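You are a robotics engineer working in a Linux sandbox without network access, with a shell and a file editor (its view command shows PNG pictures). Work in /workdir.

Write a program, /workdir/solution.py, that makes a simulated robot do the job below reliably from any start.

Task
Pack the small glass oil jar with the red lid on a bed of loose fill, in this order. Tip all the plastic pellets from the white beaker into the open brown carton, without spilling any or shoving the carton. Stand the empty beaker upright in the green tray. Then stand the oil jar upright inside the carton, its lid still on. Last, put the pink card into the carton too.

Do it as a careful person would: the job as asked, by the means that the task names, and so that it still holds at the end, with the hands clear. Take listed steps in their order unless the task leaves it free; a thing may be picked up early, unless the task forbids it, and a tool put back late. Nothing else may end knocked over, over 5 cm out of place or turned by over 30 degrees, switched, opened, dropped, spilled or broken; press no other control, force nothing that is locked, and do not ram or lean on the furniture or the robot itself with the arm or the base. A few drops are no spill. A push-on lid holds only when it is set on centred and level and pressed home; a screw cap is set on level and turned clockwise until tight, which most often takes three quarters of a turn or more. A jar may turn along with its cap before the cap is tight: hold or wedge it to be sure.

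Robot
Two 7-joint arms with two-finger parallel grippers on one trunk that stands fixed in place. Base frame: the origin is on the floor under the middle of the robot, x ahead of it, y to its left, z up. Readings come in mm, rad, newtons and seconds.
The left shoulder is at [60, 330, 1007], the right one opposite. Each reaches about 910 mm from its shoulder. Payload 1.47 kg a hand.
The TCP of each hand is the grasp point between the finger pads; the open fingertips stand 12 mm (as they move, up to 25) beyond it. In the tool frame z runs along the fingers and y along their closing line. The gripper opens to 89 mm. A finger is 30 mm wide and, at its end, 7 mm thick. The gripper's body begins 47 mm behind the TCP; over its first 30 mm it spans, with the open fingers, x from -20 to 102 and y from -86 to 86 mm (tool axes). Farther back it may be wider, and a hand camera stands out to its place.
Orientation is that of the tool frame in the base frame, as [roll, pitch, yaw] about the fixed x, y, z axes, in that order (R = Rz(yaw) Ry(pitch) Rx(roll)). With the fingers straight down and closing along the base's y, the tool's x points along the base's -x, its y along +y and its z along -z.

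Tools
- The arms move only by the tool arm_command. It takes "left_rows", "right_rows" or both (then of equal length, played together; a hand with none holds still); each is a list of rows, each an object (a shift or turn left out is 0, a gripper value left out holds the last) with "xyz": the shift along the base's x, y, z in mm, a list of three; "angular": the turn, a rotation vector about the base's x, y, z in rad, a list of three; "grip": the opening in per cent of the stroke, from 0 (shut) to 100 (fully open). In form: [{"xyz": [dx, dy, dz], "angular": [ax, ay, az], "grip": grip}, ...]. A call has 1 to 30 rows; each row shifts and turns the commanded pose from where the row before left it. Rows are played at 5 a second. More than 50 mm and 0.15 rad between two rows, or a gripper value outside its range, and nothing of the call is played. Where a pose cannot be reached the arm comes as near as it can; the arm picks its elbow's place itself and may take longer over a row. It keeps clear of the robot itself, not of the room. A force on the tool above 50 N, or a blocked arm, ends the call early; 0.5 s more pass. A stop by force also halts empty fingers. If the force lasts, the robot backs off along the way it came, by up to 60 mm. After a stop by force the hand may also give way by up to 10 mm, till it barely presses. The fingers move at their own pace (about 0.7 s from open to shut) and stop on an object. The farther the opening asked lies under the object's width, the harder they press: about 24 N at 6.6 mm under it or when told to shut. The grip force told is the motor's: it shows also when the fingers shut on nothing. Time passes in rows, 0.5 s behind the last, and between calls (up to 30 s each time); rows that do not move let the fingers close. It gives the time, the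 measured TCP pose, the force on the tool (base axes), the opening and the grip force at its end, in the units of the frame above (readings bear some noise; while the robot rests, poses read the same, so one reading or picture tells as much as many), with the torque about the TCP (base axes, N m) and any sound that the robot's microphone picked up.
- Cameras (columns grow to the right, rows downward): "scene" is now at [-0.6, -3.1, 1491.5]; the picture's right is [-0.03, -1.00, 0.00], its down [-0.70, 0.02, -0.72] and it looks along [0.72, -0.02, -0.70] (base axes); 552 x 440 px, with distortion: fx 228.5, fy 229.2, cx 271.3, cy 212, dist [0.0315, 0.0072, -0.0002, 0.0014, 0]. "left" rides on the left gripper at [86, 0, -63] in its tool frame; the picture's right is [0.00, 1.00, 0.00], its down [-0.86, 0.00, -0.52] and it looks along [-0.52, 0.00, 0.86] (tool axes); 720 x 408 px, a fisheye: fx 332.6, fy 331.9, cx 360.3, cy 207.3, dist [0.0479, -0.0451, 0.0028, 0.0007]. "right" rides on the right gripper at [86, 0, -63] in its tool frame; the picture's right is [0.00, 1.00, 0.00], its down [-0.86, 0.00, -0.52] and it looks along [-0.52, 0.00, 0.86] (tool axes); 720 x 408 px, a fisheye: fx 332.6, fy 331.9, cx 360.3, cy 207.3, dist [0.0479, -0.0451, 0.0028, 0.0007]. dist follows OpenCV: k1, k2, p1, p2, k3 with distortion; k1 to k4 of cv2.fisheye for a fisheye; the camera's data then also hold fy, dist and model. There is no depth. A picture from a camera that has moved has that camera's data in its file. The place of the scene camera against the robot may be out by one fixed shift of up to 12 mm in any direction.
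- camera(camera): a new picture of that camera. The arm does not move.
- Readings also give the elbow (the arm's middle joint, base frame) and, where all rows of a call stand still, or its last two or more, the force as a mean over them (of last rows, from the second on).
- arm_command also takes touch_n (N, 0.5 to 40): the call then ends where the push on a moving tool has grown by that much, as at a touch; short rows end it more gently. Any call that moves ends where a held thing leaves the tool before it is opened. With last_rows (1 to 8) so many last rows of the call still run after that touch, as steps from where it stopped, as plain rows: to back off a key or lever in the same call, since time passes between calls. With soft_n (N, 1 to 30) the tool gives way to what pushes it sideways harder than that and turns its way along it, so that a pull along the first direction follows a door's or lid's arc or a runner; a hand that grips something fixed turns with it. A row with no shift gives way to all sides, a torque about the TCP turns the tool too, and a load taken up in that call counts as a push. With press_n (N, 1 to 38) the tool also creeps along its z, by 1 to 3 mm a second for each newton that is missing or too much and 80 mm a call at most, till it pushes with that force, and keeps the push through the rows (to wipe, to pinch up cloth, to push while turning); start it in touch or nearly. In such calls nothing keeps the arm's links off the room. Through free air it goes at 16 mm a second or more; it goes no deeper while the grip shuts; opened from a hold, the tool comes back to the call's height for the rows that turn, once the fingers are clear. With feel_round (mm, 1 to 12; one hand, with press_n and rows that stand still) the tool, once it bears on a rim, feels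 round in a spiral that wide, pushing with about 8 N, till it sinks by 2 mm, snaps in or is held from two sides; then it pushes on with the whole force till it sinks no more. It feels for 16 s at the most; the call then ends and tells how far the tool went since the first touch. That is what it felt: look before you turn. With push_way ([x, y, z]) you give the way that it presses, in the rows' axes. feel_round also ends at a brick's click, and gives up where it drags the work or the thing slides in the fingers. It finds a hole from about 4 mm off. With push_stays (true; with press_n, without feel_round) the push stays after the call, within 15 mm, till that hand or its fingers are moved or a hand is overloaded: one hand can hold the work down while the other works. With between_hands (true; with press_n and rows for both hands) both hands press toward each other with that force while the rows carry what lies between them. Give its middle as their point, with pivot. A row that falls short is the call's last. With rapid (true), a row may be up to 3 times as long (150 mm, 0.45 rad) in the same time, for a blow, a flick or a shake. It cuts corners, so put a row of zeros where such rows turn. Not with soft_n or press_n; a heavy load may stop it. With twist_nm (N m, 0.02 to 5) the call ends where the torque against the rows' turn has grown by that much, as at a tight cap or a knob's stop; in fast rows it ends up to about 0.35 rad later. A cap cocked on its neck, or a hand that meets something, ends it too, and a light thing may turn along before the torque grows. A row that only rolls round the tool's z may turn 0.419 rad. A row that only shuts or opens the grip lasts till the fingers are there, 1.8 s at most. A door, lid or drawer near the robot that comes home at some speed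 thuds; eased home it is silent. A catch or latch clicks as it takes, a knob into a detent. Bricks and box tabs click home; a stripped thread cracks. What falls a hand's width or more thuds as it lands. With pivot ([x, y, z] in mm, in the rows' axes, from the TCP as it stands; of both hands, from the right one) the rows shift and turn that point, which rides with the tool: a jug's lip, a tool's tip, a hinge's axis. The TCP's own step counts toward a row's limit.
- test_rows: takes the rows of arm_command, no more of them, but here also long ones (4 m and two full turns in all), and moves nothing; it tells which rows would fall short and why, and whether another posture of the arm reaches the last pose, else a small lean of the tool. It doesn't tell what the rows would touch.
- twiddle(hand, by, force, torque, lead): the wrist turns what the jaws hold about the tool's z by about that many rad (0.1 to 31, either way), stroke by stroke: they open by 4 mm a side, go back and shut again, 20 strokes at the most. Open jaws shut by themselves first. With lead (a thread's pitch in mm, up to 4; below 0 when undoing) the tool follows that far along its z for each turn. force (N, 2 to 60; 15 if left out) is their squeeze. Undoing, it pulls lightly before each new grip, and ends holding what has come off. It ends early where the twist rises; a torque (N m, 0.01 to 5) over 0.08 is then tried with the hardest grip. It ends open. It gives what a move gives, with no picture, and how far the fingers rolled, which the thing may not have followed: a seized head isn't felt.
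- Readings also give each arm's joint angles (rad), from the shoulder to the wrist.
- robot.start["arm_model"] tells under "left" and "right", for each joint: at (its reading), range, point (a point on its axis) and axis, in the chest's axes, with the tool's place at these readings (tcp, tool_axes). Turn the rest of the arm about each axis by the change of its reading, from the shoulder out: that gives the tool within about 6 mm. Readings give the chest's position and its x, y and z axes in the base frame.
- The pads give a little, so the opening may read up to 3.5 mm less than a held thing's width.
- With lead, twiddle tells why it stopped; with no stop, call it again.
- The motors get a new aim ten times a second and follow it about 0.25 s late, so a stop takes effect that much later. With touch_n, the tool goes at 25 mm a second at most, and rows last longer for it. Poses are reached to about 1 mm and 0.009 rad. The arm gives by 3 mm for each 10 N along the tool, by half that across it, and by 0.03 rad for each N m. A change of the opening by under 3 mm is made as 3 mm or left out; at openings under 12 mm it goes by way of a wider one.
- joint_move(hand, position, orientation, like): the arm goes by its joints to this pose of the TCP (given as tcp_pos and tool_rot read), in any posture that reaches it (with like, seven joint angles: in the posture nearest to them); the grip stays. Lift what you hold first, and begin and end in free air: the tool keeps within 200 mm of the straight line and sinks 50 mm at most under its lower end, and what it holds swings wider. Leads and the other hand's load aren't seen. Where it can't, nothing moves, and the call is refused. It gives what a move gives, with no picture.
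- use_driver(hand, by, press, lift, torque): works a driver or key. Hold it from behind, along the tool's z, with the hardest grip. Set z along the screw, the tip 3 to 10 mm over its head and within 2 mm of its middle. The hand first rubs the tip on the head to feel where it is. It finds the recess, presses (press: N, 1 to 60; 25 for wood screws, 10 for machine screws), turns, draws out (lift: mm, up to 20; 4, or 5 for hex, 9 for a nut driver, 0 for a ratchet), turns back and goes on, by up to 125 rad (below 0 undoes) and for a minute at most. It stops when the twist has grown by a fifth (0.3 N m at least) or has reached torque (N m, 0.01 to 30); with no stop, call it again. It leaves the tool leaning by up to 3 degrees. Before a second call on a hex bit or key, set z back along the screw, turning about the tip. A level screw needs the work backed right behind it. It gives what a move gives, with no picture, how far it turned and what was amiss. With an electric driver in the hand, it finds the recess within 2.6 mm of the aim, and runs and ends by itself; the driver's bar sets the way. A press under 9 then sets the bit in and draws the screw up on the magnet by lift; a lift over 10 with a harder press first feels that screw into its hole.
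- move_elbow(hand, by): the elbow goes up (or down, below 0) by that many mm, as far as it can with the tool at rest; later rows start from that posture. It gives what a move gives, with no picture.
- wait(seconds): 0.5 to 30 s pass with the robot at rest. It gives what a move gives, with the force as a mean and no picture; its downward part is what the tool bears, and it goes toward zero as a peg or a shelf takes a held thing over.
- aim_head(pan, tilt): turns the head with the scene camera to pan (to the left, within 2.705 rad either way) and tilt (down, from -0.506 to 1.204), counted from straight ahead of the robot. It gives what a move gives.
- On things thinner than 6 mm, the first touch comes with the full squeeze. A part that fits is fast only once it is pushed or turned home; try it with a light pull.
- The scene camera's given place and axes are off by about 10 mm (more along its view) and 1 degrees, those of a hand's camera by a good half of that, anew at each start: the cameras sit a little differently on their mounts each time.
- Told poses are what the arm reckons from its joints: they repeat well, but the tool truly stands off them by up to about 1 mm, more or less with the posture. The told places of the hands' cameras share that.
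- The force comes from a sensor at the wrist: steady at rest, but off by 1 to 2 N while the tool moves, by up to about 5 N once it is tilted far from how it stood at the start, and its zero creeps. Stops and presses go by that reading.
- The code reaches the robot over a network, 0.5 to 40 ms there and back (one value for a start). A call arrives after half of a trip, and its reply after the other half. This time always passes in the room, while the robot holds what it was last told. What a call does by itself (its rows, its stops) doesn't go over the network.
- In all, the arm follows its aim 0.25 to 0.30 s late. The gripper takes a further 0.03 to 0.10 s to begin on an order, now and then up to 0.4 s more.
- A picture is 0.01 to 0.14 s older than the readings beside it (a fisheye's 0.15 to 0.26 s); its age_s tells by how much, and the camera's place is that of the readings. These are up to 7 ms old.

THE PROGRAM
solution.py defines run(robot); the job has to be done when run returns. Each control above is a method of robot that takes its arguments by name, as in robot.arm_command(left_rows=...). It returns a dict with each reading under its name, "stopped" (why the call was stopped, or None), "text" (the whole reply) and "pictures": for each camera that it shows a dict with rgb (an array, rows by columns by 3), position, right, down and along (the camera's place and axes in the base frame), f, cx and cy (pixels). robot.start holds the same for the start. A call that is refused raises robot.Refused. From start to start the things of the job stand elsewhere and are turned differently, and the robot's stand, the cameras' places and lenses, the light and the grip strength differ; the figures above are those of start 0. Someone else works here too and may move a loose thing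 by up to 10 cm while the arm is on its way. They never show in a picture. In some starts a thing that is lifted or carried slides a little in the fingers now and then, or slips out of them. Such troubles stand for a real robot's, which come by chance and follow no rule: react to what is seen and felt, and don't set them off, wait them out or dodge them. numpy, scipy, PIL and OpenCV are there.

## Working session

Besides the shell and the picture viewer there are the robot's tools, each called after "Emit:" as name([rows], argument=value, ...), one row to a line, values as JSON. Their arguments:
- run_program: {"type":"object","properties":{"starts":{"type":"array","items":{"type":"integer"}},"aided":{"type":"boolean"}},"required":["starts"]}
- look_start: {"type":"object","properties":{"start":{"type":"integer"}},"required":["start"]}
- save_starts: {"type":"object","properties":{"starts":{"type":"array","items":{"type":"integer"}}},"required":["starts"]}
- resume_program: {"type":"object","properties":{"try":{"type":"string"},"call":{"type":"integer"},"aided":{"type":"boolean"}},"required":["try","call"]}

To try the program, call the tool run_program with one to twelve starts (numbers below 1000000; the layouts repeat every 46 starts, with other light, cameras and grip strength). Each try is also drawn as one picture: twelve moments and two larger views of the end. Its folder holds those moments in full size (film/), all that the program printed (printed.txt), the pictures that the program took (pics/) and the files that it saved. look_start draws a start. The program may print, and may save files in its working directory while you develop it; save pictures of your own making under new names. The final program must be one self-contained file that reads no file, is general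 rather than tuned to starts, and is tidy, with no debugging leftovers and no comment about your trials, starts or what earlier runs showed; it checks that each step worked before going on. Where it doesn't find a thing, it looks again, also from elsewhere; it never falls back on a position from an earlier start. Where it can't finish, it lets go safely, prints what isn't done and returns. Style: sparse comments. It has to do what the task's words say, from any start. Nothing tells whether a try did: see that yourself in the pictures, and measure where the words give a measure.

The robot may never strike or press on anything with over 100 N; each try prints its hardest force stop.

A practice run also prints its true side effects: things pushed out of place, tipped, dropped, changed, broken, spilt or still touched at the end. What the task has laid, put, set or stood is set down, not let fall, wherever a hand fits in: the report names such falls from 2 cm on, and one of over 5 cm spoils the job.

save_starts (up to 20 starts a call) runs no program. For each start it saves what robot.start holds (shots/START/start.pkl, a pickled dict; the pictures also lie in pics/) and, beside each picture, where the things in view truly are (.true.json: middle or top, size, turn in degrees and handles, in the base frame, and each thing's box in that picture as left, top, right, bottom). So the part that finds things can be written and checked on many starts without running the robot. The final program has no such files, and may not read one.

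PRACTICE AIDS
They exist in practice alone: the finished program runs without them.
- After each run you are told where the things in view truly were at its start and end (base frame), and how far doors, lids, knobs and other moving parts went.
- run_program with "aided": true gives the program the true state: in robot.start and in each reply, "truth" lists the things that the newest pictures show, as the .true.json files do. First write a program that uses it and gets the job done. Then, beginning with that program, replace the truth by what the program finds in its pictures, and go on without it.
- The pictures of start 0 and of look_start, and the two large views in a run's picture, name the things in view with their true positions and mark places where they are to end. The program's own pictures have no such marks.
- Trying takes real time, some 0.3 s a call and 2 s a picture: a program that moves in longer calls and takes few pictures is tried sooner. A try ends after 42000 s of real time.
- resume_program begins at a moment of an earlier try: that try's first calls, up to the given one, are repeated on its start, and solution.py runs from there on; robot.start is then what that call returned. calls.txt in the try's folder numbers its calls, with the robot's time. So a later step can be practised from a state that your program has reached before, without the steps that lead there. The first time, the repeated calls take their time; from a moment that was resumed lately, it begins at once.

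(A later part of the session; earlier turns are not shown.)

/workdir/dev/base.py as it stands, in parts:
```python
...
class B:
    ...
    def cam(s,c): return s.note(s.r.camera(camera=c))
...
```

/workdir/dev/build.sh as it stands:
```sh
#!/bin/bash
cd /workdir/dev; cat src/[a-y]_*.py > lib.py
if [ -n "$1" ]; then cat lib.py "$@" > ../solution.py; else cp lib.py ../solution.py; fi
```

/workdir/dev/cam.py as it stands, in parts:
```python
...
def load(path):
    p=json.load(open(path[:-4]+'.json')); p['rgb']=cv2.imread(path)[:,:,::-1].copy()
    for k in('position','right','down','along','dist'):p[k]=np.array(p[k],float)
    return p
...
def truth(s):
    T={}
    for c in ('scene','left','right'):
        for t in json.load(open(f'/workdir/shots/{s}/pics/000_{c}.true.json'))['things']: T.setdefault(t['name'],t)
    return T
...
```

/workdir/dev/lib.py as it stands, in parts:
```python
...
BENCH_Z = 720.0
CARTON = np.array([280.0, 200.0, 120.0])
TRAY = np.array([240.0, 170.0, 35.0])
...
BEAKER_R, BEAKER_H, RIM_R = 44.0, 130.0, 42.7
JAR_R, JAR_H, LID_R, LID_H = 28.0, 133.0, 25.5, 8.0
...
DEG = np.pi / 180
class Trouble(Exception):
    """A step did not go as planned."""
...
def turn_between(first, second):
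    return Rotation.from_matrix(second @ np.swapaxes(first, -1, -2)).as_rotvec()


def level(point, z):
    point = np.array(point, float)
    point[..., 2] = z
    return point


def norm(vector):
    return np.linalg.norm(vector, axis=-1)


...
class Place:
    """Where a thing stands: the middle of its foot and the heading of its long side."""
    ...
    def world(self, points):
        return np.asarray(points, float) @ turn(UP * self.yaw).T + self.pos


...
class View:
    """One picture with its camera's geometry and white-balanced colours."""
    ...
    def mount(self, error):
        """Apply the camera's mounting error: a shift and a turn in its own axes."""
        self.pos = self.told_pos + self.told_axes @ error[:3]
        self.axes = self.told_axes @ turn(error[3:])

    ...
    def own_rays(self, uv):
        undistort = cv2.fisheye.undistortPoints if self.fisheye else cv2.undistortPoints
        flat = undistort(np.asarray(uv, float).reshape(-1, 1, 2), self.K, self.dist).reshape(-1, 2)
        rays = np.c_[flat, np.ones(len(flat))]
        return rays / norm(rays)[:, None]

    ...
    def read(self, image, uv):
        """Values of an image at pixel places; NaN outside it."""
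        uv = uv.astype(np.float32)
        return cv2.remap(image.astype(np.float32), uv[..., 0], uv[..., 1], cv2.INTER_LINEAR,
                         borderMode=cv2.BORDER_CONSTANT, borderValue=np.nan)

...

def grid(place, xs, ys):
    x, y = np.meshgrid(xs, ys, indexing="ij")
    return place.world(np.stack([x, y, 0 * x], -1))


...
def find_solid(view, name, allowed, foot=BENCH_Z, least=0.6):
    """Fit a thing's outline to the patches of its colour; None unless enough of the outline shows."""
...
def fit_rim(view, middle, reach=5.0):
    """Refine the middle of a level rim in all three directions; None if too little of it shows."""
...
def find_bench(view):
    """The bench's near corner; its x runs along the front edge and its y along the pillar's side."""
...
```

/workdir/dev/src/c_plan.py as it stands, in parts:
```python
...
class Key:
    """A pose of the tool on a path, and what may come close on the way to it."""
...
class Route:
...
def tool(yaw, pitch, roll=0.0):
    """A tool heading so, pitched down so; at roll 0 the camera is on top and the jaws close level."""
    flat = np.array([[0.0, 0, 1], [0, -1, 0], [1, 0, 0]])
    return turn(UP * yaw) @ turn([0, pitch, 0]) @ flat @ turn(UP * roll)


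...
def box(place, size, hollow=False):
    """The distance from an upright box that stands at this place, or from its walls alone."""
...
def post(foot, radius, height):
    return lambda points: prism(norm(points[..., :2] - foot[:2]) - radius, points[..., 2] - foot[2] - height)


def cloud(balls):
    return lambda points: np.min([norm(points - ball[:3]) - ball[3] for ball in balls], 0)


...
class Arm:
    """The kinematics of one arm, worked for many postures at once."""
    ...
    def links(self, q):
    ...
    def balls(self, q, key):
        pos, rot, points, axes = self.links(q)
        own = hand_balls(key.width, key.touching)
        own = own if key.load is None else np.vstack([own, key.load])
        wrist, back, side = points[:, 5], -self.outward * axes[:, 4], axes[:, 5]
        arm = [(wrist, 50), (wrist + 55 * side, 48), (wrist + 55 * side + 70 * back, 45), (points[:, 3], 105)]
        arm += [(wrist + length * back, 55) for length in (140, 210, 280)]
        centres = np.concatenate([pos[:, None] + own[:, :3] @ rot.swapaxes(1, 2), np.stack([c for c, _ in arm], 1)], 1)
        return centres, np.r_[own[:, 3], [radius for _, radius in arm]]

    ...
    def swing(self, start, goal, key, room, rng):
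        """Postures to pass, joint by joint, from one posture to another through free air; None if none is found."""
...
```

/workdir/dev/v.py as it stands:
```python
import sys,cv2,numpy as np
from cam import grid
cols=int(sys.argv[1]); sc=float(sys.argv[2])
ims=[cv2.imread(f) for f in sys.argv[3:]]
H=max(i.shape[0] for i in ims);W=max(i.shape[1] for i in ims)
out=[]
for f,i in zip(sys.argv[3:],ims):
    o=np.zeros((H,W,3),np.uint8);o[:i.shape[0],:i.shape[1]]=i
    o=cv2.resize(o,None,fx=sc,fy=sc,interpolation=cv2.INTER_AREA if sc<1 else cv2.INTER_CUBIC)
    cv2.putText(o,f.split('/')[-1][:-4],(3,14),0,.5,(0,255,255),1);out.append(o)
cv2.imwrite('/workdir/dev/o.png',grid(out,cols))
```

View /workdir/dev/o.png

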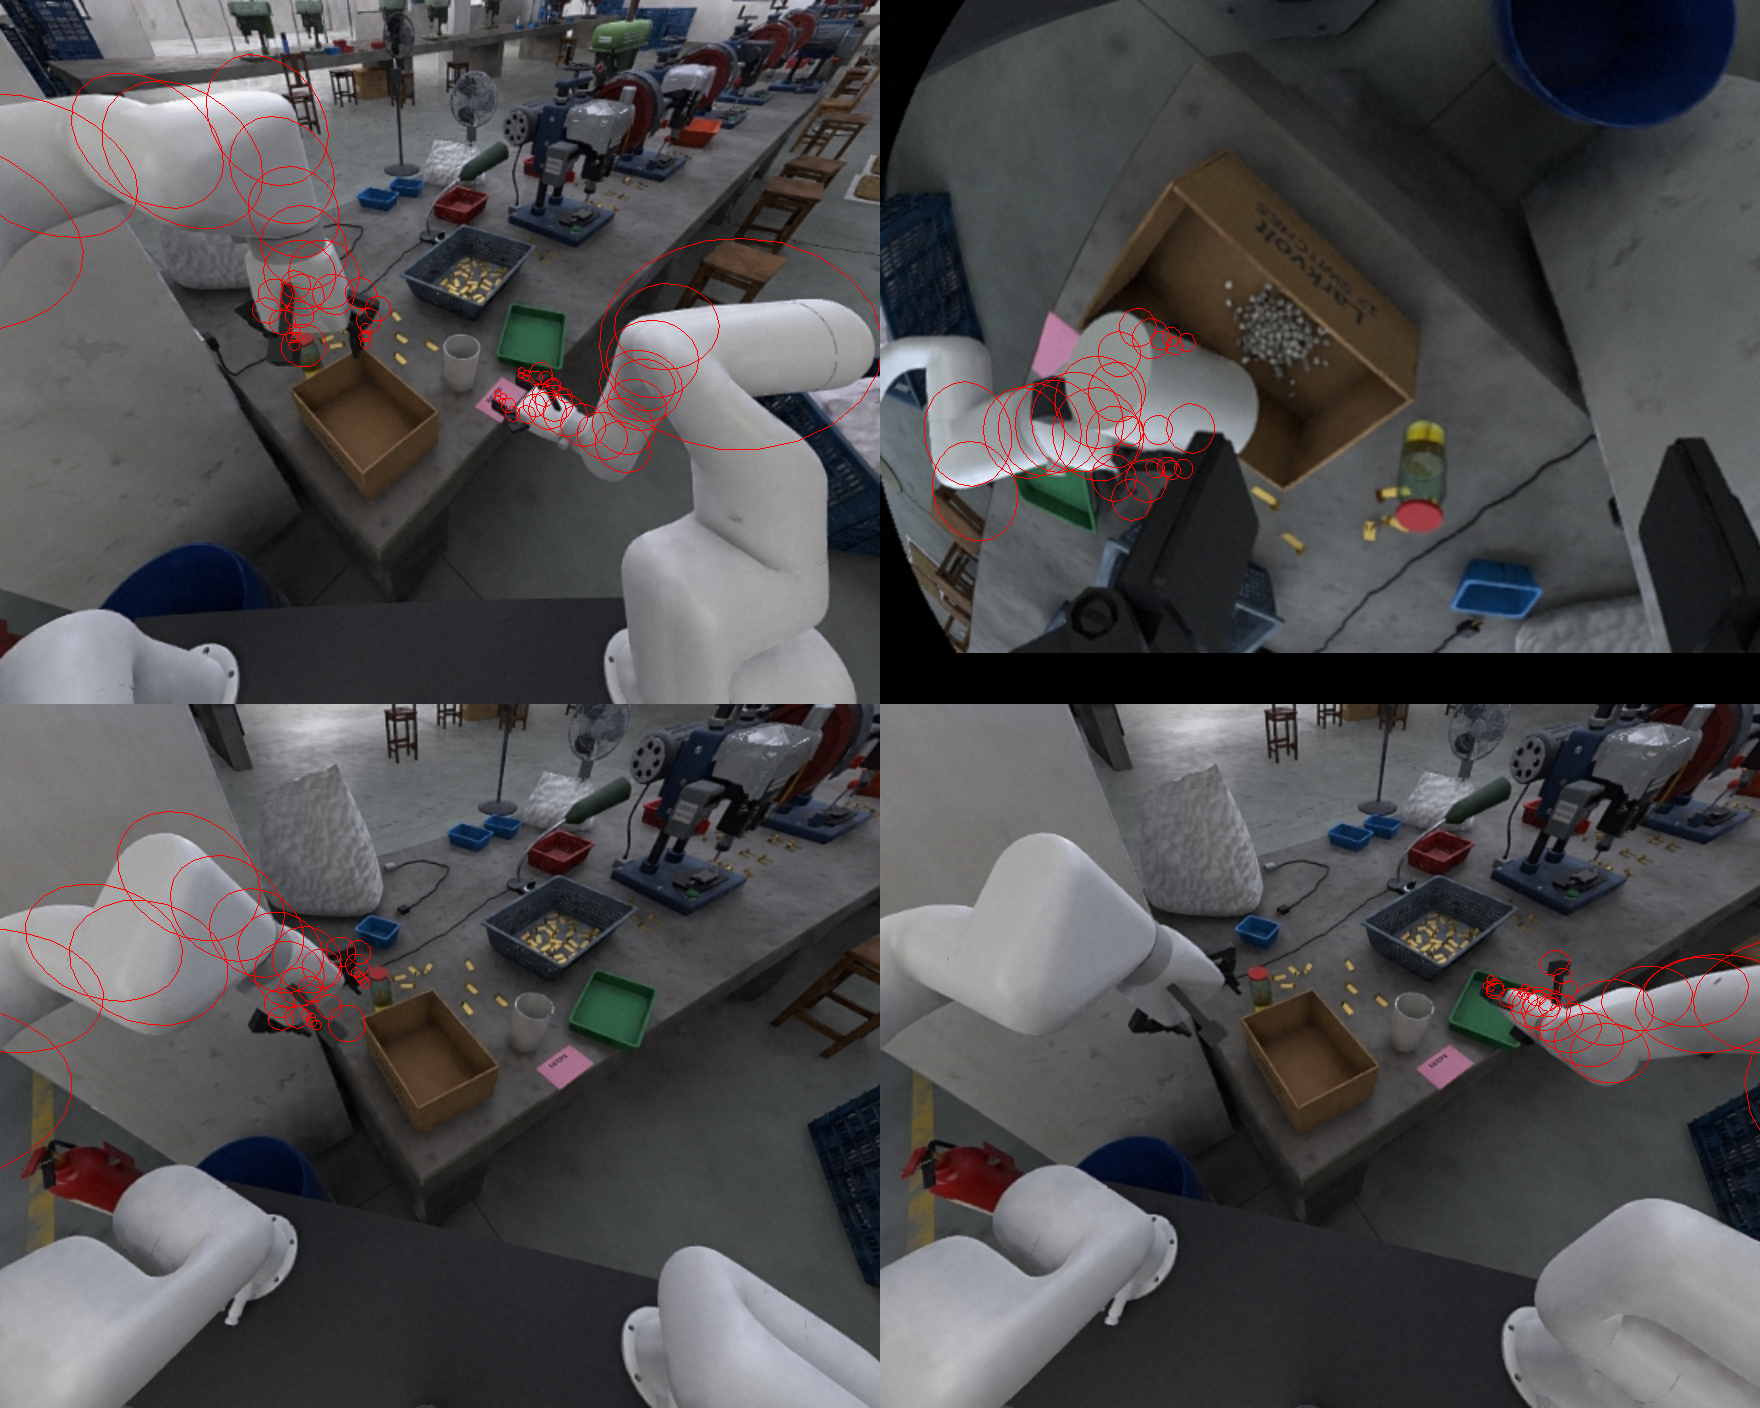

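```bash
cd /workdir/dev/src; python3 - <<'E'
s=open('c_plan.py').read()
s=s.replace("arm = [(wrist, 50), (wrist + 55 * side, 48),","arm = [(wrist - 12 * side, 52), (wrist + 55 * side, 48),")
open('c_plan.py','w').write(s)
E
cat > d_body.py <<'E'
# ---------------------------------------------------------------- moving

OTHER = {"left": "right", "right": "left"}


class Body:
    """The robot's arms and cameras, and what is known of the room."""

    def __init__(self, robot):
        self.robot = robot
        self.state = dict(robot.start)
        self.rng = np.random.default_rng(1)
        self.arms = {hand: Arm(robot.start, hand) for hand in OTHER}
        self.aims = {hand: self.pose(hand) for hand in OTHER}
        self.white = {name: View(picture).white for name, picture in robot.start["pictures"].items()}
        self.mounts = {name: np.zeros(6) for name in self.white}
        self.held = dict.fromkeys(OTHER)
        self.bench = None
        self.things = {}

    def call(self, control, **arguments):
        try:
            reply = getattr(self.robot, control)(**arguments)
        except self.robot.Refused as refusal:
            raise Trouble(f"{control} was refused: {refusal}")
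        self.state.update(reply)
        return reply

    def pose(self, hand):
        rot = Rotation.from_euler("xyz", self.state[hand + "_tool_rot"]).as_matrix()
        return np.array(self.state[hand + "_tcp_pos"]), rot

    def posture(self, hand):
        return np.array(self.state[hand + "_joint angles"])

    def width(self, hand):
        return self.state[hand + "_gripper_width"]

    def look(self, camera):
        view = View(self.call("camera", camera=camera)["pictures"][camera], self.white[camera])
        view.mount(self.mounts[camera])
        return view

    def room(self, hand):
        """Everything that this arm must keep off, by name."""
        bench = self.bench
        room = {
            "bench": box(Place(level(bench.world([1500, 600, 0]), 0), bench.yaw), (3000, 1200, BENCH_Z)),
            "pillar": box(Place(level(bench.world([-315, 850, 0]), 0), bench.yaw), (600, 600, 3000)),
            "plug": box(Place(bench.world([5, 625, 0]), bench.yaw), (55, 45, 165)),
            "plate": box(Place(np.zeros(3)), (330, 960, 742)),
            "mast": post(np.array([-40.0, 0, 0]), 70, 1600),
            "shoulder": post(level(self.arms[hand].points[0], 0), 62, 1010),
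        }
        other = OTHER[hand]
        centres, radii = self.arms[other].balls(self.posture(other)[None], Key(*self.pose(other)))
        room["other arm"] = cloud(np.c_[centres[0], radii + 35][radii >= 23])
        for name, place in self.things.items():
            if name == "carton" or name == "tray":
                room[name] = box(place, CARTON if name == "carton" else TRAY, hollow=True)
            elif name != "card" and name not in self.held.values():
                room[name] = post(place.pos, *((BEAKER_R, BEAKER_H) if name == "beaker" else (JAR_R, JAR_H)))
        if not self.things:
            room["unseen"] = box(Place(bench.world([500, 300, 0]), bench.yaw), (1100, 700, 160))
        return room

    def plan(self, hand, stages, free=False):
        """Plan the stages and give the chosen routes; if free, also go to where the first begins."""
        stages = [routes for routes in stages]
        best = all(stages) and self.arms[hand].plan(stages, self.room(hand), self.posture(hand), free, self.rng)
        if not best:
            raise Trouble(f"the {hand} arm finds no clear way")
        if free:
            self.transfer(hand, best[1], best[3][0].keys[0])
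        return best[3]

    def transfer(self, hand, goal, key):
        arm = self.arms[hand]
        key = Key(key.pos, key.rot, max(key.width, self.width(hand)), key.load)
        stops = arm.swing(self.posture(hand), goal, key, self.room(hand), self.rng)
        if stops is None:
            raise Trouble(f"the {hand} arm finds no way through free air")
        for stop in stops:
            start = self.posture(hand)
            for count in range(1, 8):
                postures = np.linspace(start, stop, 8 * count + 1)
                pos, rot, _, _ = arm.links(postures)
                chords = np.stack([np.interp(np.arange(len(pos)), np.arange(0, len(pos), 8), c[::8]) for c in pos.T], 1)
                if norm(pos - chords).max() < 60 and (chords - pos)[:, 2].max() < 30:
                    break
            for index in range(8, len(pos), 8):
                reply = self.call("joint_move", hand=hand, position=pos[index].tolist(), like=postures[index].tolist(),
                                  orientation=Rotation.from_matrix(rot[index]).as_euler("xyz").tolist())
                self.aims[hand] = pos[index], rot[index]
                if reply["stopped"] or abs(self.posture(hand) - postures[index]).max() > 0.5:
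                    self.aims[hand] = self.pose(hand)
                    raise Trouble(f"the {hand} arm did not reach its posture: {reply['stopped']}")

    def move(self, hand, keys, step=32.0, swivel=0.12, **options):
        """Go straight from key to key. Gives whether a touch that was asked for ended the move."""
        pos, rot = self.aims[hand]
        steps = []
        for key in keys:
            change = np.r_[key.pos - pos, turn_between(rot, key.rot)]
            count = int(np.ceil(max(norm(change[:3]) / step, norm(change[3:]) / swivel, 1)))
            steps += [change / count] * count
            pos, rot = key.pos, key.rot
        if step > 12:
            steps = [steps[0] / 3, steps[0] * 2 / 3] + steps[1:]
            steps = steps[:-1] + [steps[-1] * 2 / 3, steps[-1] / 3]
        rows = [{"xyz": change[:3].tolist(), "angular": change[3:].tolist()} for change in steps]
        for first in range(0, len(rows), 30):
            stopped = self.call("arm_command", **{hand + "_rows": rows[first:first + 30]}, **options)["stopped"]
            if stopped:
                self.aims[hand] = self.pose(hand)
                if "touch_n" in options and "as much as was asked" in stopped:
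                    return True
                raise Trouble(stopped)
        now_pos, now_rot = self.pose(hand)
        astray = norm(now_pos - pos) > 6 or norm(turn_between(now_rot, rot)) > 0.06
        self.aims[hand] = (now_pos, now_rot) if astray else (pos, rot)
        if astray and "press_n" not in options:
            raise Trouble(f"the {hand} hand fell short")
        return False

    def shift(self, hand, by, **options):
        pos, rot = self.aims[hand]
        return self.move(hand, [Key(pos + by, rot)], **options)

    def grip(self, hand, width):
        """Drive the jaws toward this opening and give the opening that results."""
        self.call("arm_command", **{hand + "_rows": [{"grip": float(np.clip((width + 4.2) / 0.93, 0, 100) * (width > 0))}, {}]})
        return self.width(hand)


E
cd ..; cat > x1.py <<'E'
import pickle
def run(robot):
    b=Body(robot);np.set_printoptions(precision=2,suppress=True,linewidth=200)
    b.bench=find_bench(View(robot.start['pictures']['scene']))
    P={'left':[((400,300,1080),110,90,0),((420,260,1060),30,75,0),((360,280,1020),-10,30,0),((400,330,1090),-20,50,60),((330,300,1100),-10,60,-50)],
       'right':[((500,-190,1070),-110,90,0),((560,-130,1060),-40,80,0),((430,-220,1020),45,25,0),((450,-250,1050),35,50,60),((430,-150,1050),20,55,-50)]}
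    for h in ('left','right'):
        for pos,y,p,r in P[h]:
            k=Key(np.array(pos,float),tool(y*DEG,p*DEG,r*DEG))
            try:
                t=b.state['t'];b.plan(h,[[Route([k])]],free=True)
                print(h,round(b.state['t']-t,1),b.posture(h),b.pose(h)[0]-k.pos)
                b.look(h)
            except Trouble as e: print(e)
        if h=='left':
            for d in ([20,0,0],[0,20,0],[0,0,20],[-20,-20,-20],[1,0,0],[0,1,0],[0,1,0]):
                b.shift(h,np.array(d,float));print(b.pose(h)[0]-b.aims[h][0])
            for w in (60,30,10,89): print(w,b.grip(h,w))
    b.look('scene')
E
./build.sh x1.py
```

```text
(no output)
```

Emit:
run_program(starts=[0,4,11,17])

```text
start 0: the program ran to its end; ended at 62 s after 48 calls; force stops 0; side effects: none; picture: runs/009_start0/film.png
truly, at the start (base frame, mm): pellet beaker middle [657.0, -101.0, 785.0], turned 110.0 degrees; packing carton middle [508.0, 130.0, 780.0], turned -138.0 degrees; tray middle [803.0, -330.0, 737.0], turned 161.0 degrees; oil jar middle [694.0, 299.0, 782.0], turned 63.0 degrees; lot card middle [591.0, -205.0, 721.0], turned -41.0 degrees
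truly, at the end (base frame, mm): pellet beaker middle [657.0, -101.0, 785.0], turned 110.0 degrees; packing carton middle [508.0, 130.0, 780.0], turned -138.0 degrees; tray middle [803.0, -330.0, 737.0], turned 161.0 degrees; oil jar middle [694.0, 299.0, 782.0], turned 63.0 degrees; lot card middle [591.0, -205.0, 721.0], turned -41.0 degrees; lid middle [694.0, 299.0, 849.0], turned 63.0 degrees
left 8.1 [ 1.29  1.45 -2.42  2.02  0.98  2.23  0.93] [-0.3  0.2  0.6]
left 5.1 [ 2.44  0.8  -2.41  2.32  0.4   1.24  0.35] [-0.1 -0.2 -0.5]
left 7.2 [ 0.37 -1.03  0.11  2.85  2.6  -0.35 -2.42] [-0.4 -0.1  0.1]
left 3.7 [-0.54 -1.02  0.24  2.66  0.76  1.02 -2.02] [-0.1  0.  -0.3]
left 3.4 [-0.55 -1.26  0.28  2.62  0.56  1.32  0.28] [ 0.4 -0.5  0. ]
[-0.4 -0.4 -0.1]
[0.2 0.2 0.2]
[-0.1  0.  -0.1]
[-0.2 -0.2  0.3]
[-0.4 -0.2  0.3]
[-0.1 -0.1  0.3]
[-0.2  0.   0. ]
60 60.9
30 32.8
10 14.1
89 88.4
right 6.6 [ 1.33  1.33 -2.21  1.69  1.2   2.15  1.37] [-0.2 -0.2 -0.1]
right 4.5 [ 1.6   0.68 -1.59  1.61  0.56  1.42  0.7 ] [-0.5  1.7 -0.3]
right 5.2 [ 0.9  -0.67 -1.2   2.69 -1.95 -0.42  0.92] [-0.2  0.4 -0.2]
right 3.0 [ 1.   -1.03 -0.81  2.64 -0.71  0.7   1.1 ] [-0.8 -0.2  0.3]
right 2.1 [ 1.56 -1.03 -0.79  2.53 -1.13  1.09  0.06] [0.3 0.4 0. ]

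start 4: the program ran to its end; ended at 61 s after 46 calls; force stops 0; side effects: none; picture: runs/009_start4/film.png
truly, at the start (base frame, mm): pellet beaker middle [639.0, 34.0, 785.0], turned 103.0 degrees; packing carton middle [475.0, 205.0, 780.0], turned -116.0 degrees; tray middle [854.0, -317.0, 737.0], turned 45.0 degrees; oil jar middle [631.0, 500.0, 782.0], turned 22.0 degrees; lot card middle [690.0, -150.0, 721.0], turned -147.0 degrees
truly, at the end (base frame, mm): pellet beaker middle [639.0, 34.0, 785.0], turned 103.0 degrees; packing carton middle [475.0, 205.0, 780.0], turned -116.0 degrees; tray middle [854.0, -317.0, 737.0], turned 45.0 degrees; oil jar middle [631.0, 500.0, 782.0], turned 22.0 degrees; lot card middle [690.0, -150.0, 721.0], turned -147.0 degrees; lid middle [631.0, 500.0, 849.0], turned 22.0 degrees
left 6.5 [ 1.32  1.42 -2.4   2.03  0.96  2.2   0.94] [-0.1 -0.6  0.6]
left 5.2 [ 2.47  0.78 -2.43  2.31  0.38  1.23  0.38] [-0.1 -0.1  0.3]
left 7.4 [ 0.39 -1.03  0.1   2.85  2.58 -0.35 -2.4 ] [-0.1  0.4 -0.3]
left 3.8 [-0.53 -1.02  0.23  2.67  0.75  1.01 -2.  ] [-0.1  0.2  0. ]
left 3.5 [-0.56 -1.26  0.28  2.62  0.56  1.32  0.27] [-0.2 -0.2 -0.2]
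[-0.1  0.  -0.2]
[-0.2  0.2 -0.1]
[-0.5  0.1  0. ]
[-0.2 -0.4 -0.5]
[-0.1  0.2 -0.3]
[ 0.1 -0.1 -0.3]
[-0.3 -0.1 -0.1]
60 60.9
30 32.7
10 14.1
89 88.8
right 7.3 [-1.84 -1.37  0.9   1.69  1.24  2.19  1.36] [ 0.3  0.1 -0.4]
right 2.1 [-1.76 -1.31  1.06  1.53  1.22  1.91  0.38] [ 0.   0.  -0.2]
right 6.8 [-2.24  0.66  1.94  2.7  -1.92 -0.42  0.88] [-0.4  0.5 -0.2]
right 3.0 [-2.1   1.06  2.31  2.64 -0.77  0.73  1.14] [-0.4  0.6  0.4]
right 2.1 [-1.5   1.1   2.33  2.52 -1.2   1.18  0.09] [ 0.1  0.5 -0.2]

start 11: the program ran to its end; ended at 64 s after 46 calls; force stops 0; side effects: none; picture: runs/009_start11/film.png
truly, at the start (base frame, mm): pellet beaker middle [695.0, -46.0, 785.0], turned 45.0 degrees; packing carton middle [570.0, 151.0, 780.0], turned -42.0 degrees; tray middle [781.0, -280.0, 737.0], turned 120.0 degrees; oil jar middle [614.0, 405.0, 782.0], turned 84.0 degrees; lot card middle [509.0, -85.0, 721.0], turned -135.0 degrees
truly, at the end (base frame, mm): pellet beaker middle [695.0, -46.0, 785.0], turned 45.0 degrees; packing carton middle [570.0, 151.0, 780.0], turned -42.0 degrees; tray middle [781.0, -280.0, 737.0], turned 120.0 degrees; oil jar middle [614.0, 405.0, 782.0], turned 84.0 degrees; lot card middle [509.0, -85.0, 721.0], turned -135.0 degrees; lid middle [614.0, 405.0, 849.0], turned 84.0 degrees
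left 6.5 [ 1.31  1.43 -2.41  2.03  0.97  2.21  0.94] [-0.3 -0.4  0.2]
left 5.3 [ 2.47  0.78 -2.43  2.32  0.38  1.23  0.37] [ 0.  -0.2  0.2]
left 7.3 [ 0.39 -1.03  0.1   2.86  2.58 -0.35 -2.4 ] [ 0.3  0.  -0.3]
left 3.9 [-0.53 -1.02  0.23  2.67  0.75  1.01 -2.  ] [ 0.2 -0.1  0.1]
left 3.5 [-0.56 -1.27  0.29  2.63  0.56  1.32  0.28] [-0.4  0.1  0. ]
[-0.3  0.2 -0.1]
[0.1 0.4 0. ]
[ 0.   0.4 -0.5]
[ 0.2 -0.4 -0.1]
[-0.7 -0.2  0.1]
[-0.5 -0.1  0.1]
[-0.6  0.   0.1]
60 60.8
30 32.8
10 14.0
89 88.9
right 7.4 [-1.85 -1.39  0.89  1.69  1.25  2.21  1.35] [-0.3  0.3 -0.4]
right 2.1 [-1.72 -1.23  1.13  1.54  1.14  1.84  0.4 ] [ 0.1 -0.2 -0.4]
right 7.8 [-2.25  0.66  1.95  2.7  -1.92 -0.42  0.89] [-0.2 -0.1  0.6]
right 3.9 [-2.1   1.07  2.31  2.64 -0.77  0.73  1.13] [-0.3 -0.2 -0.2]
right 2.2 [-1.5   1.1   2.33  2.52 -1.19  1.18  0.08] [0.2 0.3 0.2]

start 17: the program ran to its end; ended at 66 s after 48 calls; force stops 0; side effects: none; picture: runs/009_start17/film.png
truly, at the start (base frame, mm): pellet beaker middle [615.0, -72.0, 785.0], turned 164.0 degrees; packing carton middle [491.0, 146.0, 780.0], turned 71.0 degrees; tray middle [791.0, -371.0, 737.0], turned -63.0 degrees; oil jar middle [666.0, 361.0, 782.0], turned -98.0 degrees; lot card middle [503.0, -158.0, 721.0], turned 93.0 degrees
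truly, at the end (base frame, mm): pellet beaker middle [615.0, -72.0, 785.0], turned 164.0 degrees; packing carton middle [491.0, 146.0, 780.0], turned 71.0 degrees; tray middle [791.0, -371.0, 737.0], turned -63.0 degrees; oil jar middle [666.0, 361.0, 782.0], turned -98.0 degrees; lot card middle [503.0, -158.0, 721.0], turned 93.0 degrees; lid middle [666.0, 361.0, 849.0], turned -98.0 degrees; work lamp plug middle [641.0, 490.0, 860.0], turned 45.0 degrees
left 8.2 [ 1.29  1.45 -2.42  2.03  0.98  2.23  0.92] [-0.3 -0.1  0.6]
left 6.9 [ 2.44  0.8  -2.42  2.32  0.41  1.24  0.35] [-0.8  0.3 -0.6]
left 8.0 [ 0.38 -1.03  0.1   2.85  2.59 -0.35 -2.42] [0.5 0.2 0.4]
left 3.8 [-0.54 -1.02  0.24  2.66  0.76  1.02 -2.02] [-0.2  0.4 -0.1]
left 3.5 [-0.56 -1.26  0.29  2.62  0.57  1.32  0.27] [ 0.3 -0.4  0.6]
[ 0.4 -0.2  0.3]
[ 0.5 -0.3 -0.3]
[ 0.5 -0.   0.2]
[ 0.3  0.2 -0.4]
[ 0.4 -0.1  0.1]
[ 0.4 -0.3  0.3]
[ 0.5 -1.   0.3]
60 60.7
30 32.8
10 14.1
89 88.4
right 6.7 [ 1.34  1.33 -2.21  1.69  1.2   2.15  1.38] [-0.1  0.4  0.7]
right 4.7 [ 1.59  0.68 -1.59  1.6   0.56  1.43  0.69] [-0.2  0.7  0.2]
right 5.5 [ 0.91 -0.66 -1.21  2.69 -1.95 -0.42  0.92] [-0.3 -0.5 -0.2]
right 3.1 [ 1.   -1.03 -0.81  2.64 -0.72  0.7   1.1 ] [-0.1  0.1  0.1]
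right 2.1 [ 1.56 -1.03 -0.79  2.53 -1.13  1.09  0.05] [ 0.4  0.3 -0.1]
```

```bash
cd /workdir/dev; sed -i 's|float(np.clip((width + 4.2) / 0.93, 0, 100) \* (width > 0))|min(100.0, width / 0.888)|' src/d_body.py
python3 - <<'E'
s=open('src/b_vision.py').read()
s=s.replace('''def grid(place''','''def features(view):
    """Landmarks of a hand camera's picture, clear of the lens's rim and the fingers."""
    grey = cv2.cvtColor(view.rgb, cv2.COLOR_RGB2GRAY)
    grey = cv2.convertScaleAbs(cv2.GaussianBlur(grey, (0, 0), 0.7), alpha=110 / view.white[1])
    rows, columns = np.indices(grey.shape) - view.K[1::-1, 2, None, None]
    free = (np.hypot(rows, columns) < 325) & ~((rows > 50) & (abs(abs(columns) - 170) < 85))
    points, looks = cv2.SIFT_create(2500, contrastThreshold=0.012).detectAndCompute(grey, free.astype(np.uint8))
    return view.own_rays([point.pt for point in points]) if points else None, looks


def calibrate(views):
    """A hand camera's mounting error, from how landmarks shift between its pictures; None if too few agree."""
    marks = [features(view) for view in views]
    pairs = []
    for i in range(len(views)):
        for j in range(i):
            if marks[i][0] is not None and marks[j][0] is not None:
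                matches = cv2.BFMatcher().knnMatch(marks[i][1], marks[j][1], k=2)
                sure = [m[0] for m in matches if len(m) == 2 and m[0].distance < 0.8 * m[1].distance]
                pairs.append((views[i], views[j], marks[i][0][[m.queryIdx for m in sure]],
                              marks[j][0][[m.trainIdx for m in sure]]))

    def misses(error):
        for view in views:
            view.mount(error)
        found = [[]]
        for first, second, first_rays, second_rays in pairs:
            a, b, base = first_rays @ first.axes.T, second_rays @ second.axes.T, second.pos - first.pos
            spread = np.hypot(norm(np.cross(base, a)), norm(np.cross(base, b))) + 1e-6
            found.append(np.cross(a, b) @ base / spread * first.K[0, 0])
        return np.concatenate(found)

    usual = np.array([5, 5, 5, 0.012, 0.012, 0.012])
    error = np.zeros(6)
    for gate, scale in ((15, 2.0), (3, 0.7), (1.5, 0.5)):
        kept = abs(misses(error)) < gate
        error = least_squares(lambda u: np.r_[misses(u)[kept], u / usual], error, x_scale=usual, loss="cauchy",
                              f_scale=scale).x
    return error if np.sum(abs(misses(error)) < 0.8) > 60 else None


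def grid(place''',1)
open('src/b_vision.py','w').write(s)
E
cat src/[a-y]_*.py > lib.py; cat > t9.py <<'E'
from lib import *;import cam,glob,time,itertools
np.set_printoptions(precision=1,suppress=True,linewidth=200)
N={'carton':'packing carton','tray':'tray','card':'lot card','jar':'oil jar','beaker':'pellet beaker'}
for s in (0,4,11,17):
    T=cam.truth(s)
    for h in ('left','right'):
        fs=sorted(glob.glob(f'../runs/009_start{s}/pics/*{h}.png'))
        w=View(cam.load(fs[0])).white;V=[View(cam.load(f),w) for f in fs]
        for sub in ([0,1,2,3,4,5],[0,1,2,3],[0,2,3,4],[0,4,5],[0,3,4,5]):
            t=time.time();e=calibrate([V[i] for i in sub])
            print(s,h,sub,None if e is None else (e[:3],e[3:]*1000),round(time.time()-t,1))
            if len(sub)==6:e0=e
        for v in V: v.mount(e0)
        for n in (('carton','jar') if h=='left' else ('card','tray','beaker')):
            o=[]
            for v in V:
                c=np.array(T[N[n]]['centre'])
                if n=='beaker':
                    f=fit_rim(v,level(c,850));o.append(None if f is None else f-level(c,850))
                else:
                    f=find_solid(v,n,lambda p:norm((p-c)[:2])<150);o.append(None if f is None else (f.pos-c)[:2])
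            print('    ',n,*o)
E
python3 t9.py
```

```text
0 left [0, 1, 2, 3, 4, 5] (array([0.8, 1.1, 1.4]), array([  0. ,   9.8, -22.9])) 0.8
0 left [0, 1, 2, 3] (array([-0.7,  2. , -1.3]), array([  0.8,   9.3, -25.1])) 0.4
0 left [0, 2, 3, 4] (array([-0.1, -0.1,  5.3]), array([ -1.2,  10.3, -21. ])) 0.4
0 left [0, 4, 5] (array([-2. ,  1.5, -6.9]), array([ 1.1,  6.1, -4.5])) 0.3
0 left [0, 3, 4, 5] (array([1.4, 2.1, 2. ]), array([  1.4,  10.9, -24.2])) 0.4
     carton [-1.9  1.4] [0.3 2.8] [ 0.3 -0.6] [0.4 1.1] None [-0.9  1. ]
     jar [-2.8  1.8] [-5.2  4.5] None [-0.   3.1] [-2.   1.2] None
0 right [0, 1, 2, 3, 4, 5] (array([  3.6,  -4.1, -19.3]), array([-8.5, -6.3, 13.4])) 0.7
0 right [0, 1, 2, 3] (array([  2.7,  -4.3, -19.3]), array([-9.5, -4.2, 18.9])) 0.4
0 right [0, 2, 3, 4] (array([  3.5,  -5.9, -25.9]), array([-12. ,  -6.1,  12.9])) 0.5
0 right [0, 4, 5] (array([1.9, 3.1, 0.5]), array([ 2. , -2.4,  0.2])) 0.3
0 right [0, 3, 4, 5] (array([ 3.1,  1.4, -9.6]), array([-2. , -6.2, 10.4])) 0.5
     card [-6.1 -2.3] [ 0.1 -4.4] [ 1.9 -2.6] [-2.  -1.3] [-0.8 -5.3] [-3.1  1.5]
     tray [-9.8 -4.5] [-4.3 -6.4] None [-4.8 -4.1] None [-6.6 -0.2]
     beaker [-18.9  -3.9  17.5] [ -4.5 -10.1  13.1] [ 4. -5. 14.] [-6.5 -5.6 11.8] [ -0.6 -10.5   7.9] [-8.6  3.1 12.1]
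4 left [0, 1, 2, 3, 4, 5] (array([ 1.3, -2.1, 17.1]), array([-2.6,  2.4, -8.8])) 0.8
4 left [0, 1, 2, 3] (array([-0.3,  0.5, 13.5]), array([  0.1,   4. , -23.4])) 0.4
4 left [0, 2, 3, 4] (array([ 1.4, -0.6, 16.9]), array([-1.2,  2. , -9.9])) 0.4
4 left [0, 4, 5] (array([ 1.5, -1.1,  9.3]), array([-0.3, -0.2,  2.3])) 0.3
4 left [0, 3, 4, 5] (array([ 2.6,  0.1, 13. ]), array([-0.3,  3.9, -9.3])) 0.4
     carton None None None None None None
     jar [-8.4 -5.7] [-7.1 -6.2] None None [-5.4 -4.6] None
4 right [0, 1, 2, 3, 4, 5] (array([-1.8, -1.7,  9.7]), array([-3.4,  1. , -7.2])) 0.6
4 right [0, 1, 2, 3] (array([-1.4, -2. ,  7.2]), array([-4.4, -0.3, -1.1])) 0.3
4 right [0, 2, 3, 4] (array([-0.2, -1.7, -0.8]), array([-3.8, -1.2, -2.5])) 0.3
4 right [0, 4, 5] (array([-2.7, -2.1,  0.9]), array([ -3.9,   8.2, -25.1])) 0.2
4 right [0, 3, 4, 5] (array([-3.5, -2.8,  7.6]), array([-6.3,  4.9, -9.1])) 0.4
     card [-0.1  1.2] [0.1 0.7] [1.2 1.8] [1.3 1.9] [-0.1  2.4] [0.1 2.9]
     tray [-3.9  5. ] [-5.1  2. ] None [-2.1  3.7] None [-2.3  5.7]
     beaker [-8.8 -1.   6. ] [-1.6 -2.7  1.1] [ 0.3 -3.4  5. ] [-1.9 -0.7  1.2] [-0.6  3.1 -2.5] None
11 left [0, 1, 2, 3, 4, 5] (array([-2.1, -2.8, 15.5]), array([-2.6, -2.4, -7.5])) 0.7
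11 left [0, 1, 2, 3] (array([-3.5, -3.1,  9.5]), array([ -3.6,  -1.1, -12.9])) 0.4
11 left [0, 2, 3, 4] (array([-2.3, -3. , 16.7]), array([ -3.1,  -2.8, -11.6])) 0.3
11 left [0, 4, 5] (array([ 0.9, -1.7, 17.7]), array([ 0.4, -5.9, -3.5])) 0.3
11 left [0, 3, 4, 5] (array([-1. , -2.1, 15.5]), array([-1.6, -3.8, -5.6])) 0.4
     carton [-3.3  1.4] [-1.7  3.1] [-1.8  0.3] [-1.2  1.9] None [-3.9  1.4]
     jar [-3.1  0.6] [-2.7  2.4] None [-1.8  1.1] [-1.8  0.8] None
11 right [0, 1, 2, 3, 4, 5] (array([-3.6,  3.5, -5.3]), array([-1.1, -2.3, -5.5])) 0.7
11 right [0, 1, 2, 3] (array([-3. ,  4.3,  4.7]), array([ 0.5, -3. , -6.3])) 0.5
11 right [0, 2, 3, 4] (array([-2.7,  5.7, -3.9]), array([ 2.1, -4.7, -3.6])) 0.4
11 right [0, 4, 5] (array([-3.4,  2.6,  0.2]), array([-2.9, -5.1,  2.1])) 0.3
11 right [0, 3, 4, 5] (array([-3.9,  4. , -4.1]), array([-0.7, -2.3, -5.9])) 0.4
     card [-2.8 -0.6] [-1.  -1.6] [ 0.6 -0.3] [-2.4  0.1] [-0.6 -1.6] [-2.2  0.9]
     tray [-3.   3.9] None None None None None
     beaker [-8.9  1.6  8.5] [-4.6 -6.8 10.8] [ 1.  -3.1 12.1] [-6.2 -2.2  7.9] [-1.7 -3.8  6.1] [-7.4  3.3  8.3]
17 left [0, 1, 2, 3, 4, 5] (array([-2.2, -0.1, -7.5]), array([ -5.7,   8.3, -15.4])) 0.8
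17 left [0, 1, 2, 3] (array([-0.1, -2.6, -1.8]), array([-8.3,  5.5, -2.1])) 0.4
17 left [0, 2, 3, 4] (array([-0.8, -1.3, -9.1]), array([ -7.4,   6.4, -15.9])) 0.4
17 left [0, 4, 5] (array([-1.2, -0.9,  5.7]), array([ -4.6,  11.5, -18.2])) 0.3
17 left [0, 3, 4, 5] (array([-3.3, -0.7, -8.1]), array([ -6.2,  10.3, -14.7])) 0.4
     carton [-2.4 -3. ] [-2.1  0. ] [-0.6  0.6] [-1.5 -0.9] [-1.9  0.6] [-0.2  4.7]
     jar None [-1.1  2.8] None [-1.8  1.9] [0.3 1.7] None
17 right [0, 1, 2, 3, 4, 5] (array([-1. ,  0.9, -4.7]), array([-4. , -1.8,  3.3])) 0.7
17 right [0, 1, 2, 3] (array([-2.4,  0.2, -5.7]), array([-5.4,  1.1,  3.7])) 0.4
17 right [0, 2, 3, 4] (array([ 0.9,  0.6, -9.7]), array([-4.7, -5.3, -0. ])) 0.4
17 right [0, 4, 5] (array([ 0. ,  1. , -1.1]), array([-3.1, -1.6, -5.2])) 0.3
17 right [0, 3, 4, 5] (array([ 0.7,  2.2, -6.3]), array([-2.3, -5.2,  2.9])) 0.4
     card [-1.2 -1.8] [ 1.  -2.4] [ 2.7 -1.1] [ 0.3 -1.3] [ 1.4 -3.2] [-0.3  2. ]
     tray [-1.4  4.6] [0.5 2. ] None [0.9 1.2] None [-3.1  5. ]
     beaker [-8.5 -2.4  8.4] [-1.7 -6.1  8.5] [ 3.9 -3.3  9.1] [-3.6 -4.2  7.8] [ 1.  -5.7  4.6] [-4.6  1.9  7.9]
```

```bash
cd /workdir/dev; cat > t10.py <<'E'
from lib import *;import cam,glob,time,itertools,sys
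np.set_printoptions(precision=1,suppress=True,linewidth=200)
for s,h in ((0,'right'),(11,'left')):
    fs=sorted(glob.glob(f'../runs/{sys.argv[1]}_start{s}/pics/*{h}.png'))
    w=View(cam.load(fs[0])).white;V=[View(cam.load(f),w) for f in fs]
    e=calibrate(V);M=[features(v) for v in V];print([len(m[0]) for m in M],[cam.load(f)['age_s'] for f in fs])
    for i in range(len(V)):
        for j in range(i):
            sure=[m[0] for m in cv2.BFMatcher().knnMatch(M[i][1],M[j][1],k=2) if m[0].distance<.8*m[1].distance]
            a=M[i][0][[m.queryIdx for m in sure]]@V[i].axes.T;b=M[j][0][[m.trainIdx for m in sure]]@V[j].axes.T;base=V[j].pos-V[i].pos
            r=np.cross(a,b)@base/np.hypot(norm(np.cross(base,a)),norm(np.cross(base,b)))*332
            k=abs(r)<4
            print(i,j,len(r),k.sum(),'med',round(np.median(r[k]),2),'mad',round(np.median(abs(r[k]-np.median(r[k]))),2),'base',norm(base).round())
E
python3 t10.py 009; P=../runs/009_start0/pics; python3 v.py 3 0.7 $P/*right.png
```

```text
[1376, 1122, 983, 1485, 1280, 1308] [0.19, 0.179, 0.198, 0.197, 0.189, 0.189]
1 0 81 33 med 0.71 mad 0.31 base 284.0
2 0 36 10 med 0.42 mad 0.99 base 393.0
2 1 56 32 med -0.1 mad 0.52 base 186.0
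3 0 118 59 med 0.26 mad 0.41 base 235.0
3 1 207 133 med 0.03 mad 0.34 base 65.0
3 2 78 32 med -0.03 mad 0.44 base 217.0
4 0 86 24 med -0.04 mad 1.07 base 329.0
4 1 142 90 med -1.09 mad 0.77 base 55.0
4 2 80 42 med 0.01 mad 0.34 base 198.0
4 3 113 70 med -0.15 mad 0.58 base 117.0
5 0 104 54 med 0.11 mad 0.62 base 230.0
5 1 91 37 med 0.56 mad 0.54 base 212.0
5 2 69 15 med -0.53 mad 0.28 base 234.0
5 3 95 53 med -0.0 mad 0.55 base 166.0
5 4 64 21 med -0.57 mad 0.59 base 265.0
[792, 961, 630, 1072, 1290, 1056] [0.24, 0.241, 0.222, 0.245, 0.217, 0.224]
1 0 92 49 med 0.2 mad 0.29 base 234.0
2 0 56 14 med -0.72 mad 0.33 base 264.0
2 1 60 33 med -1.61 mad 0.43 base 133.0
3 0 152 111 med -0.02 mad 0.38 base 181.0
3 1 114 70 med 0.22 mad 0.41 base 94.0
3 2 81 27 med -0.84 mad 0.27 base 118.0
4 0 134 83 med 0.08 mad 0.32 base 162.0
4 1 115 60 med 0.01 mad 0.23 base 113.0
4 2 80 19 med -0.16 mad 0.52 base 106.0
4 3 148 108 med -0.19 mad 0.21 base 48.0
5 0 66 32 med 0.65 mad 0.5 base 200.0
5 1 106 66 med -0.87 mad 0.79 base 43.0
5 2 92 47 med -0.29 mad 0.61 base 139.0
5 3 101 61 med 0.28 mad 0.92 base 94.0
5 4 56 13 med 0.72 mad 0.61 base 97.0
```

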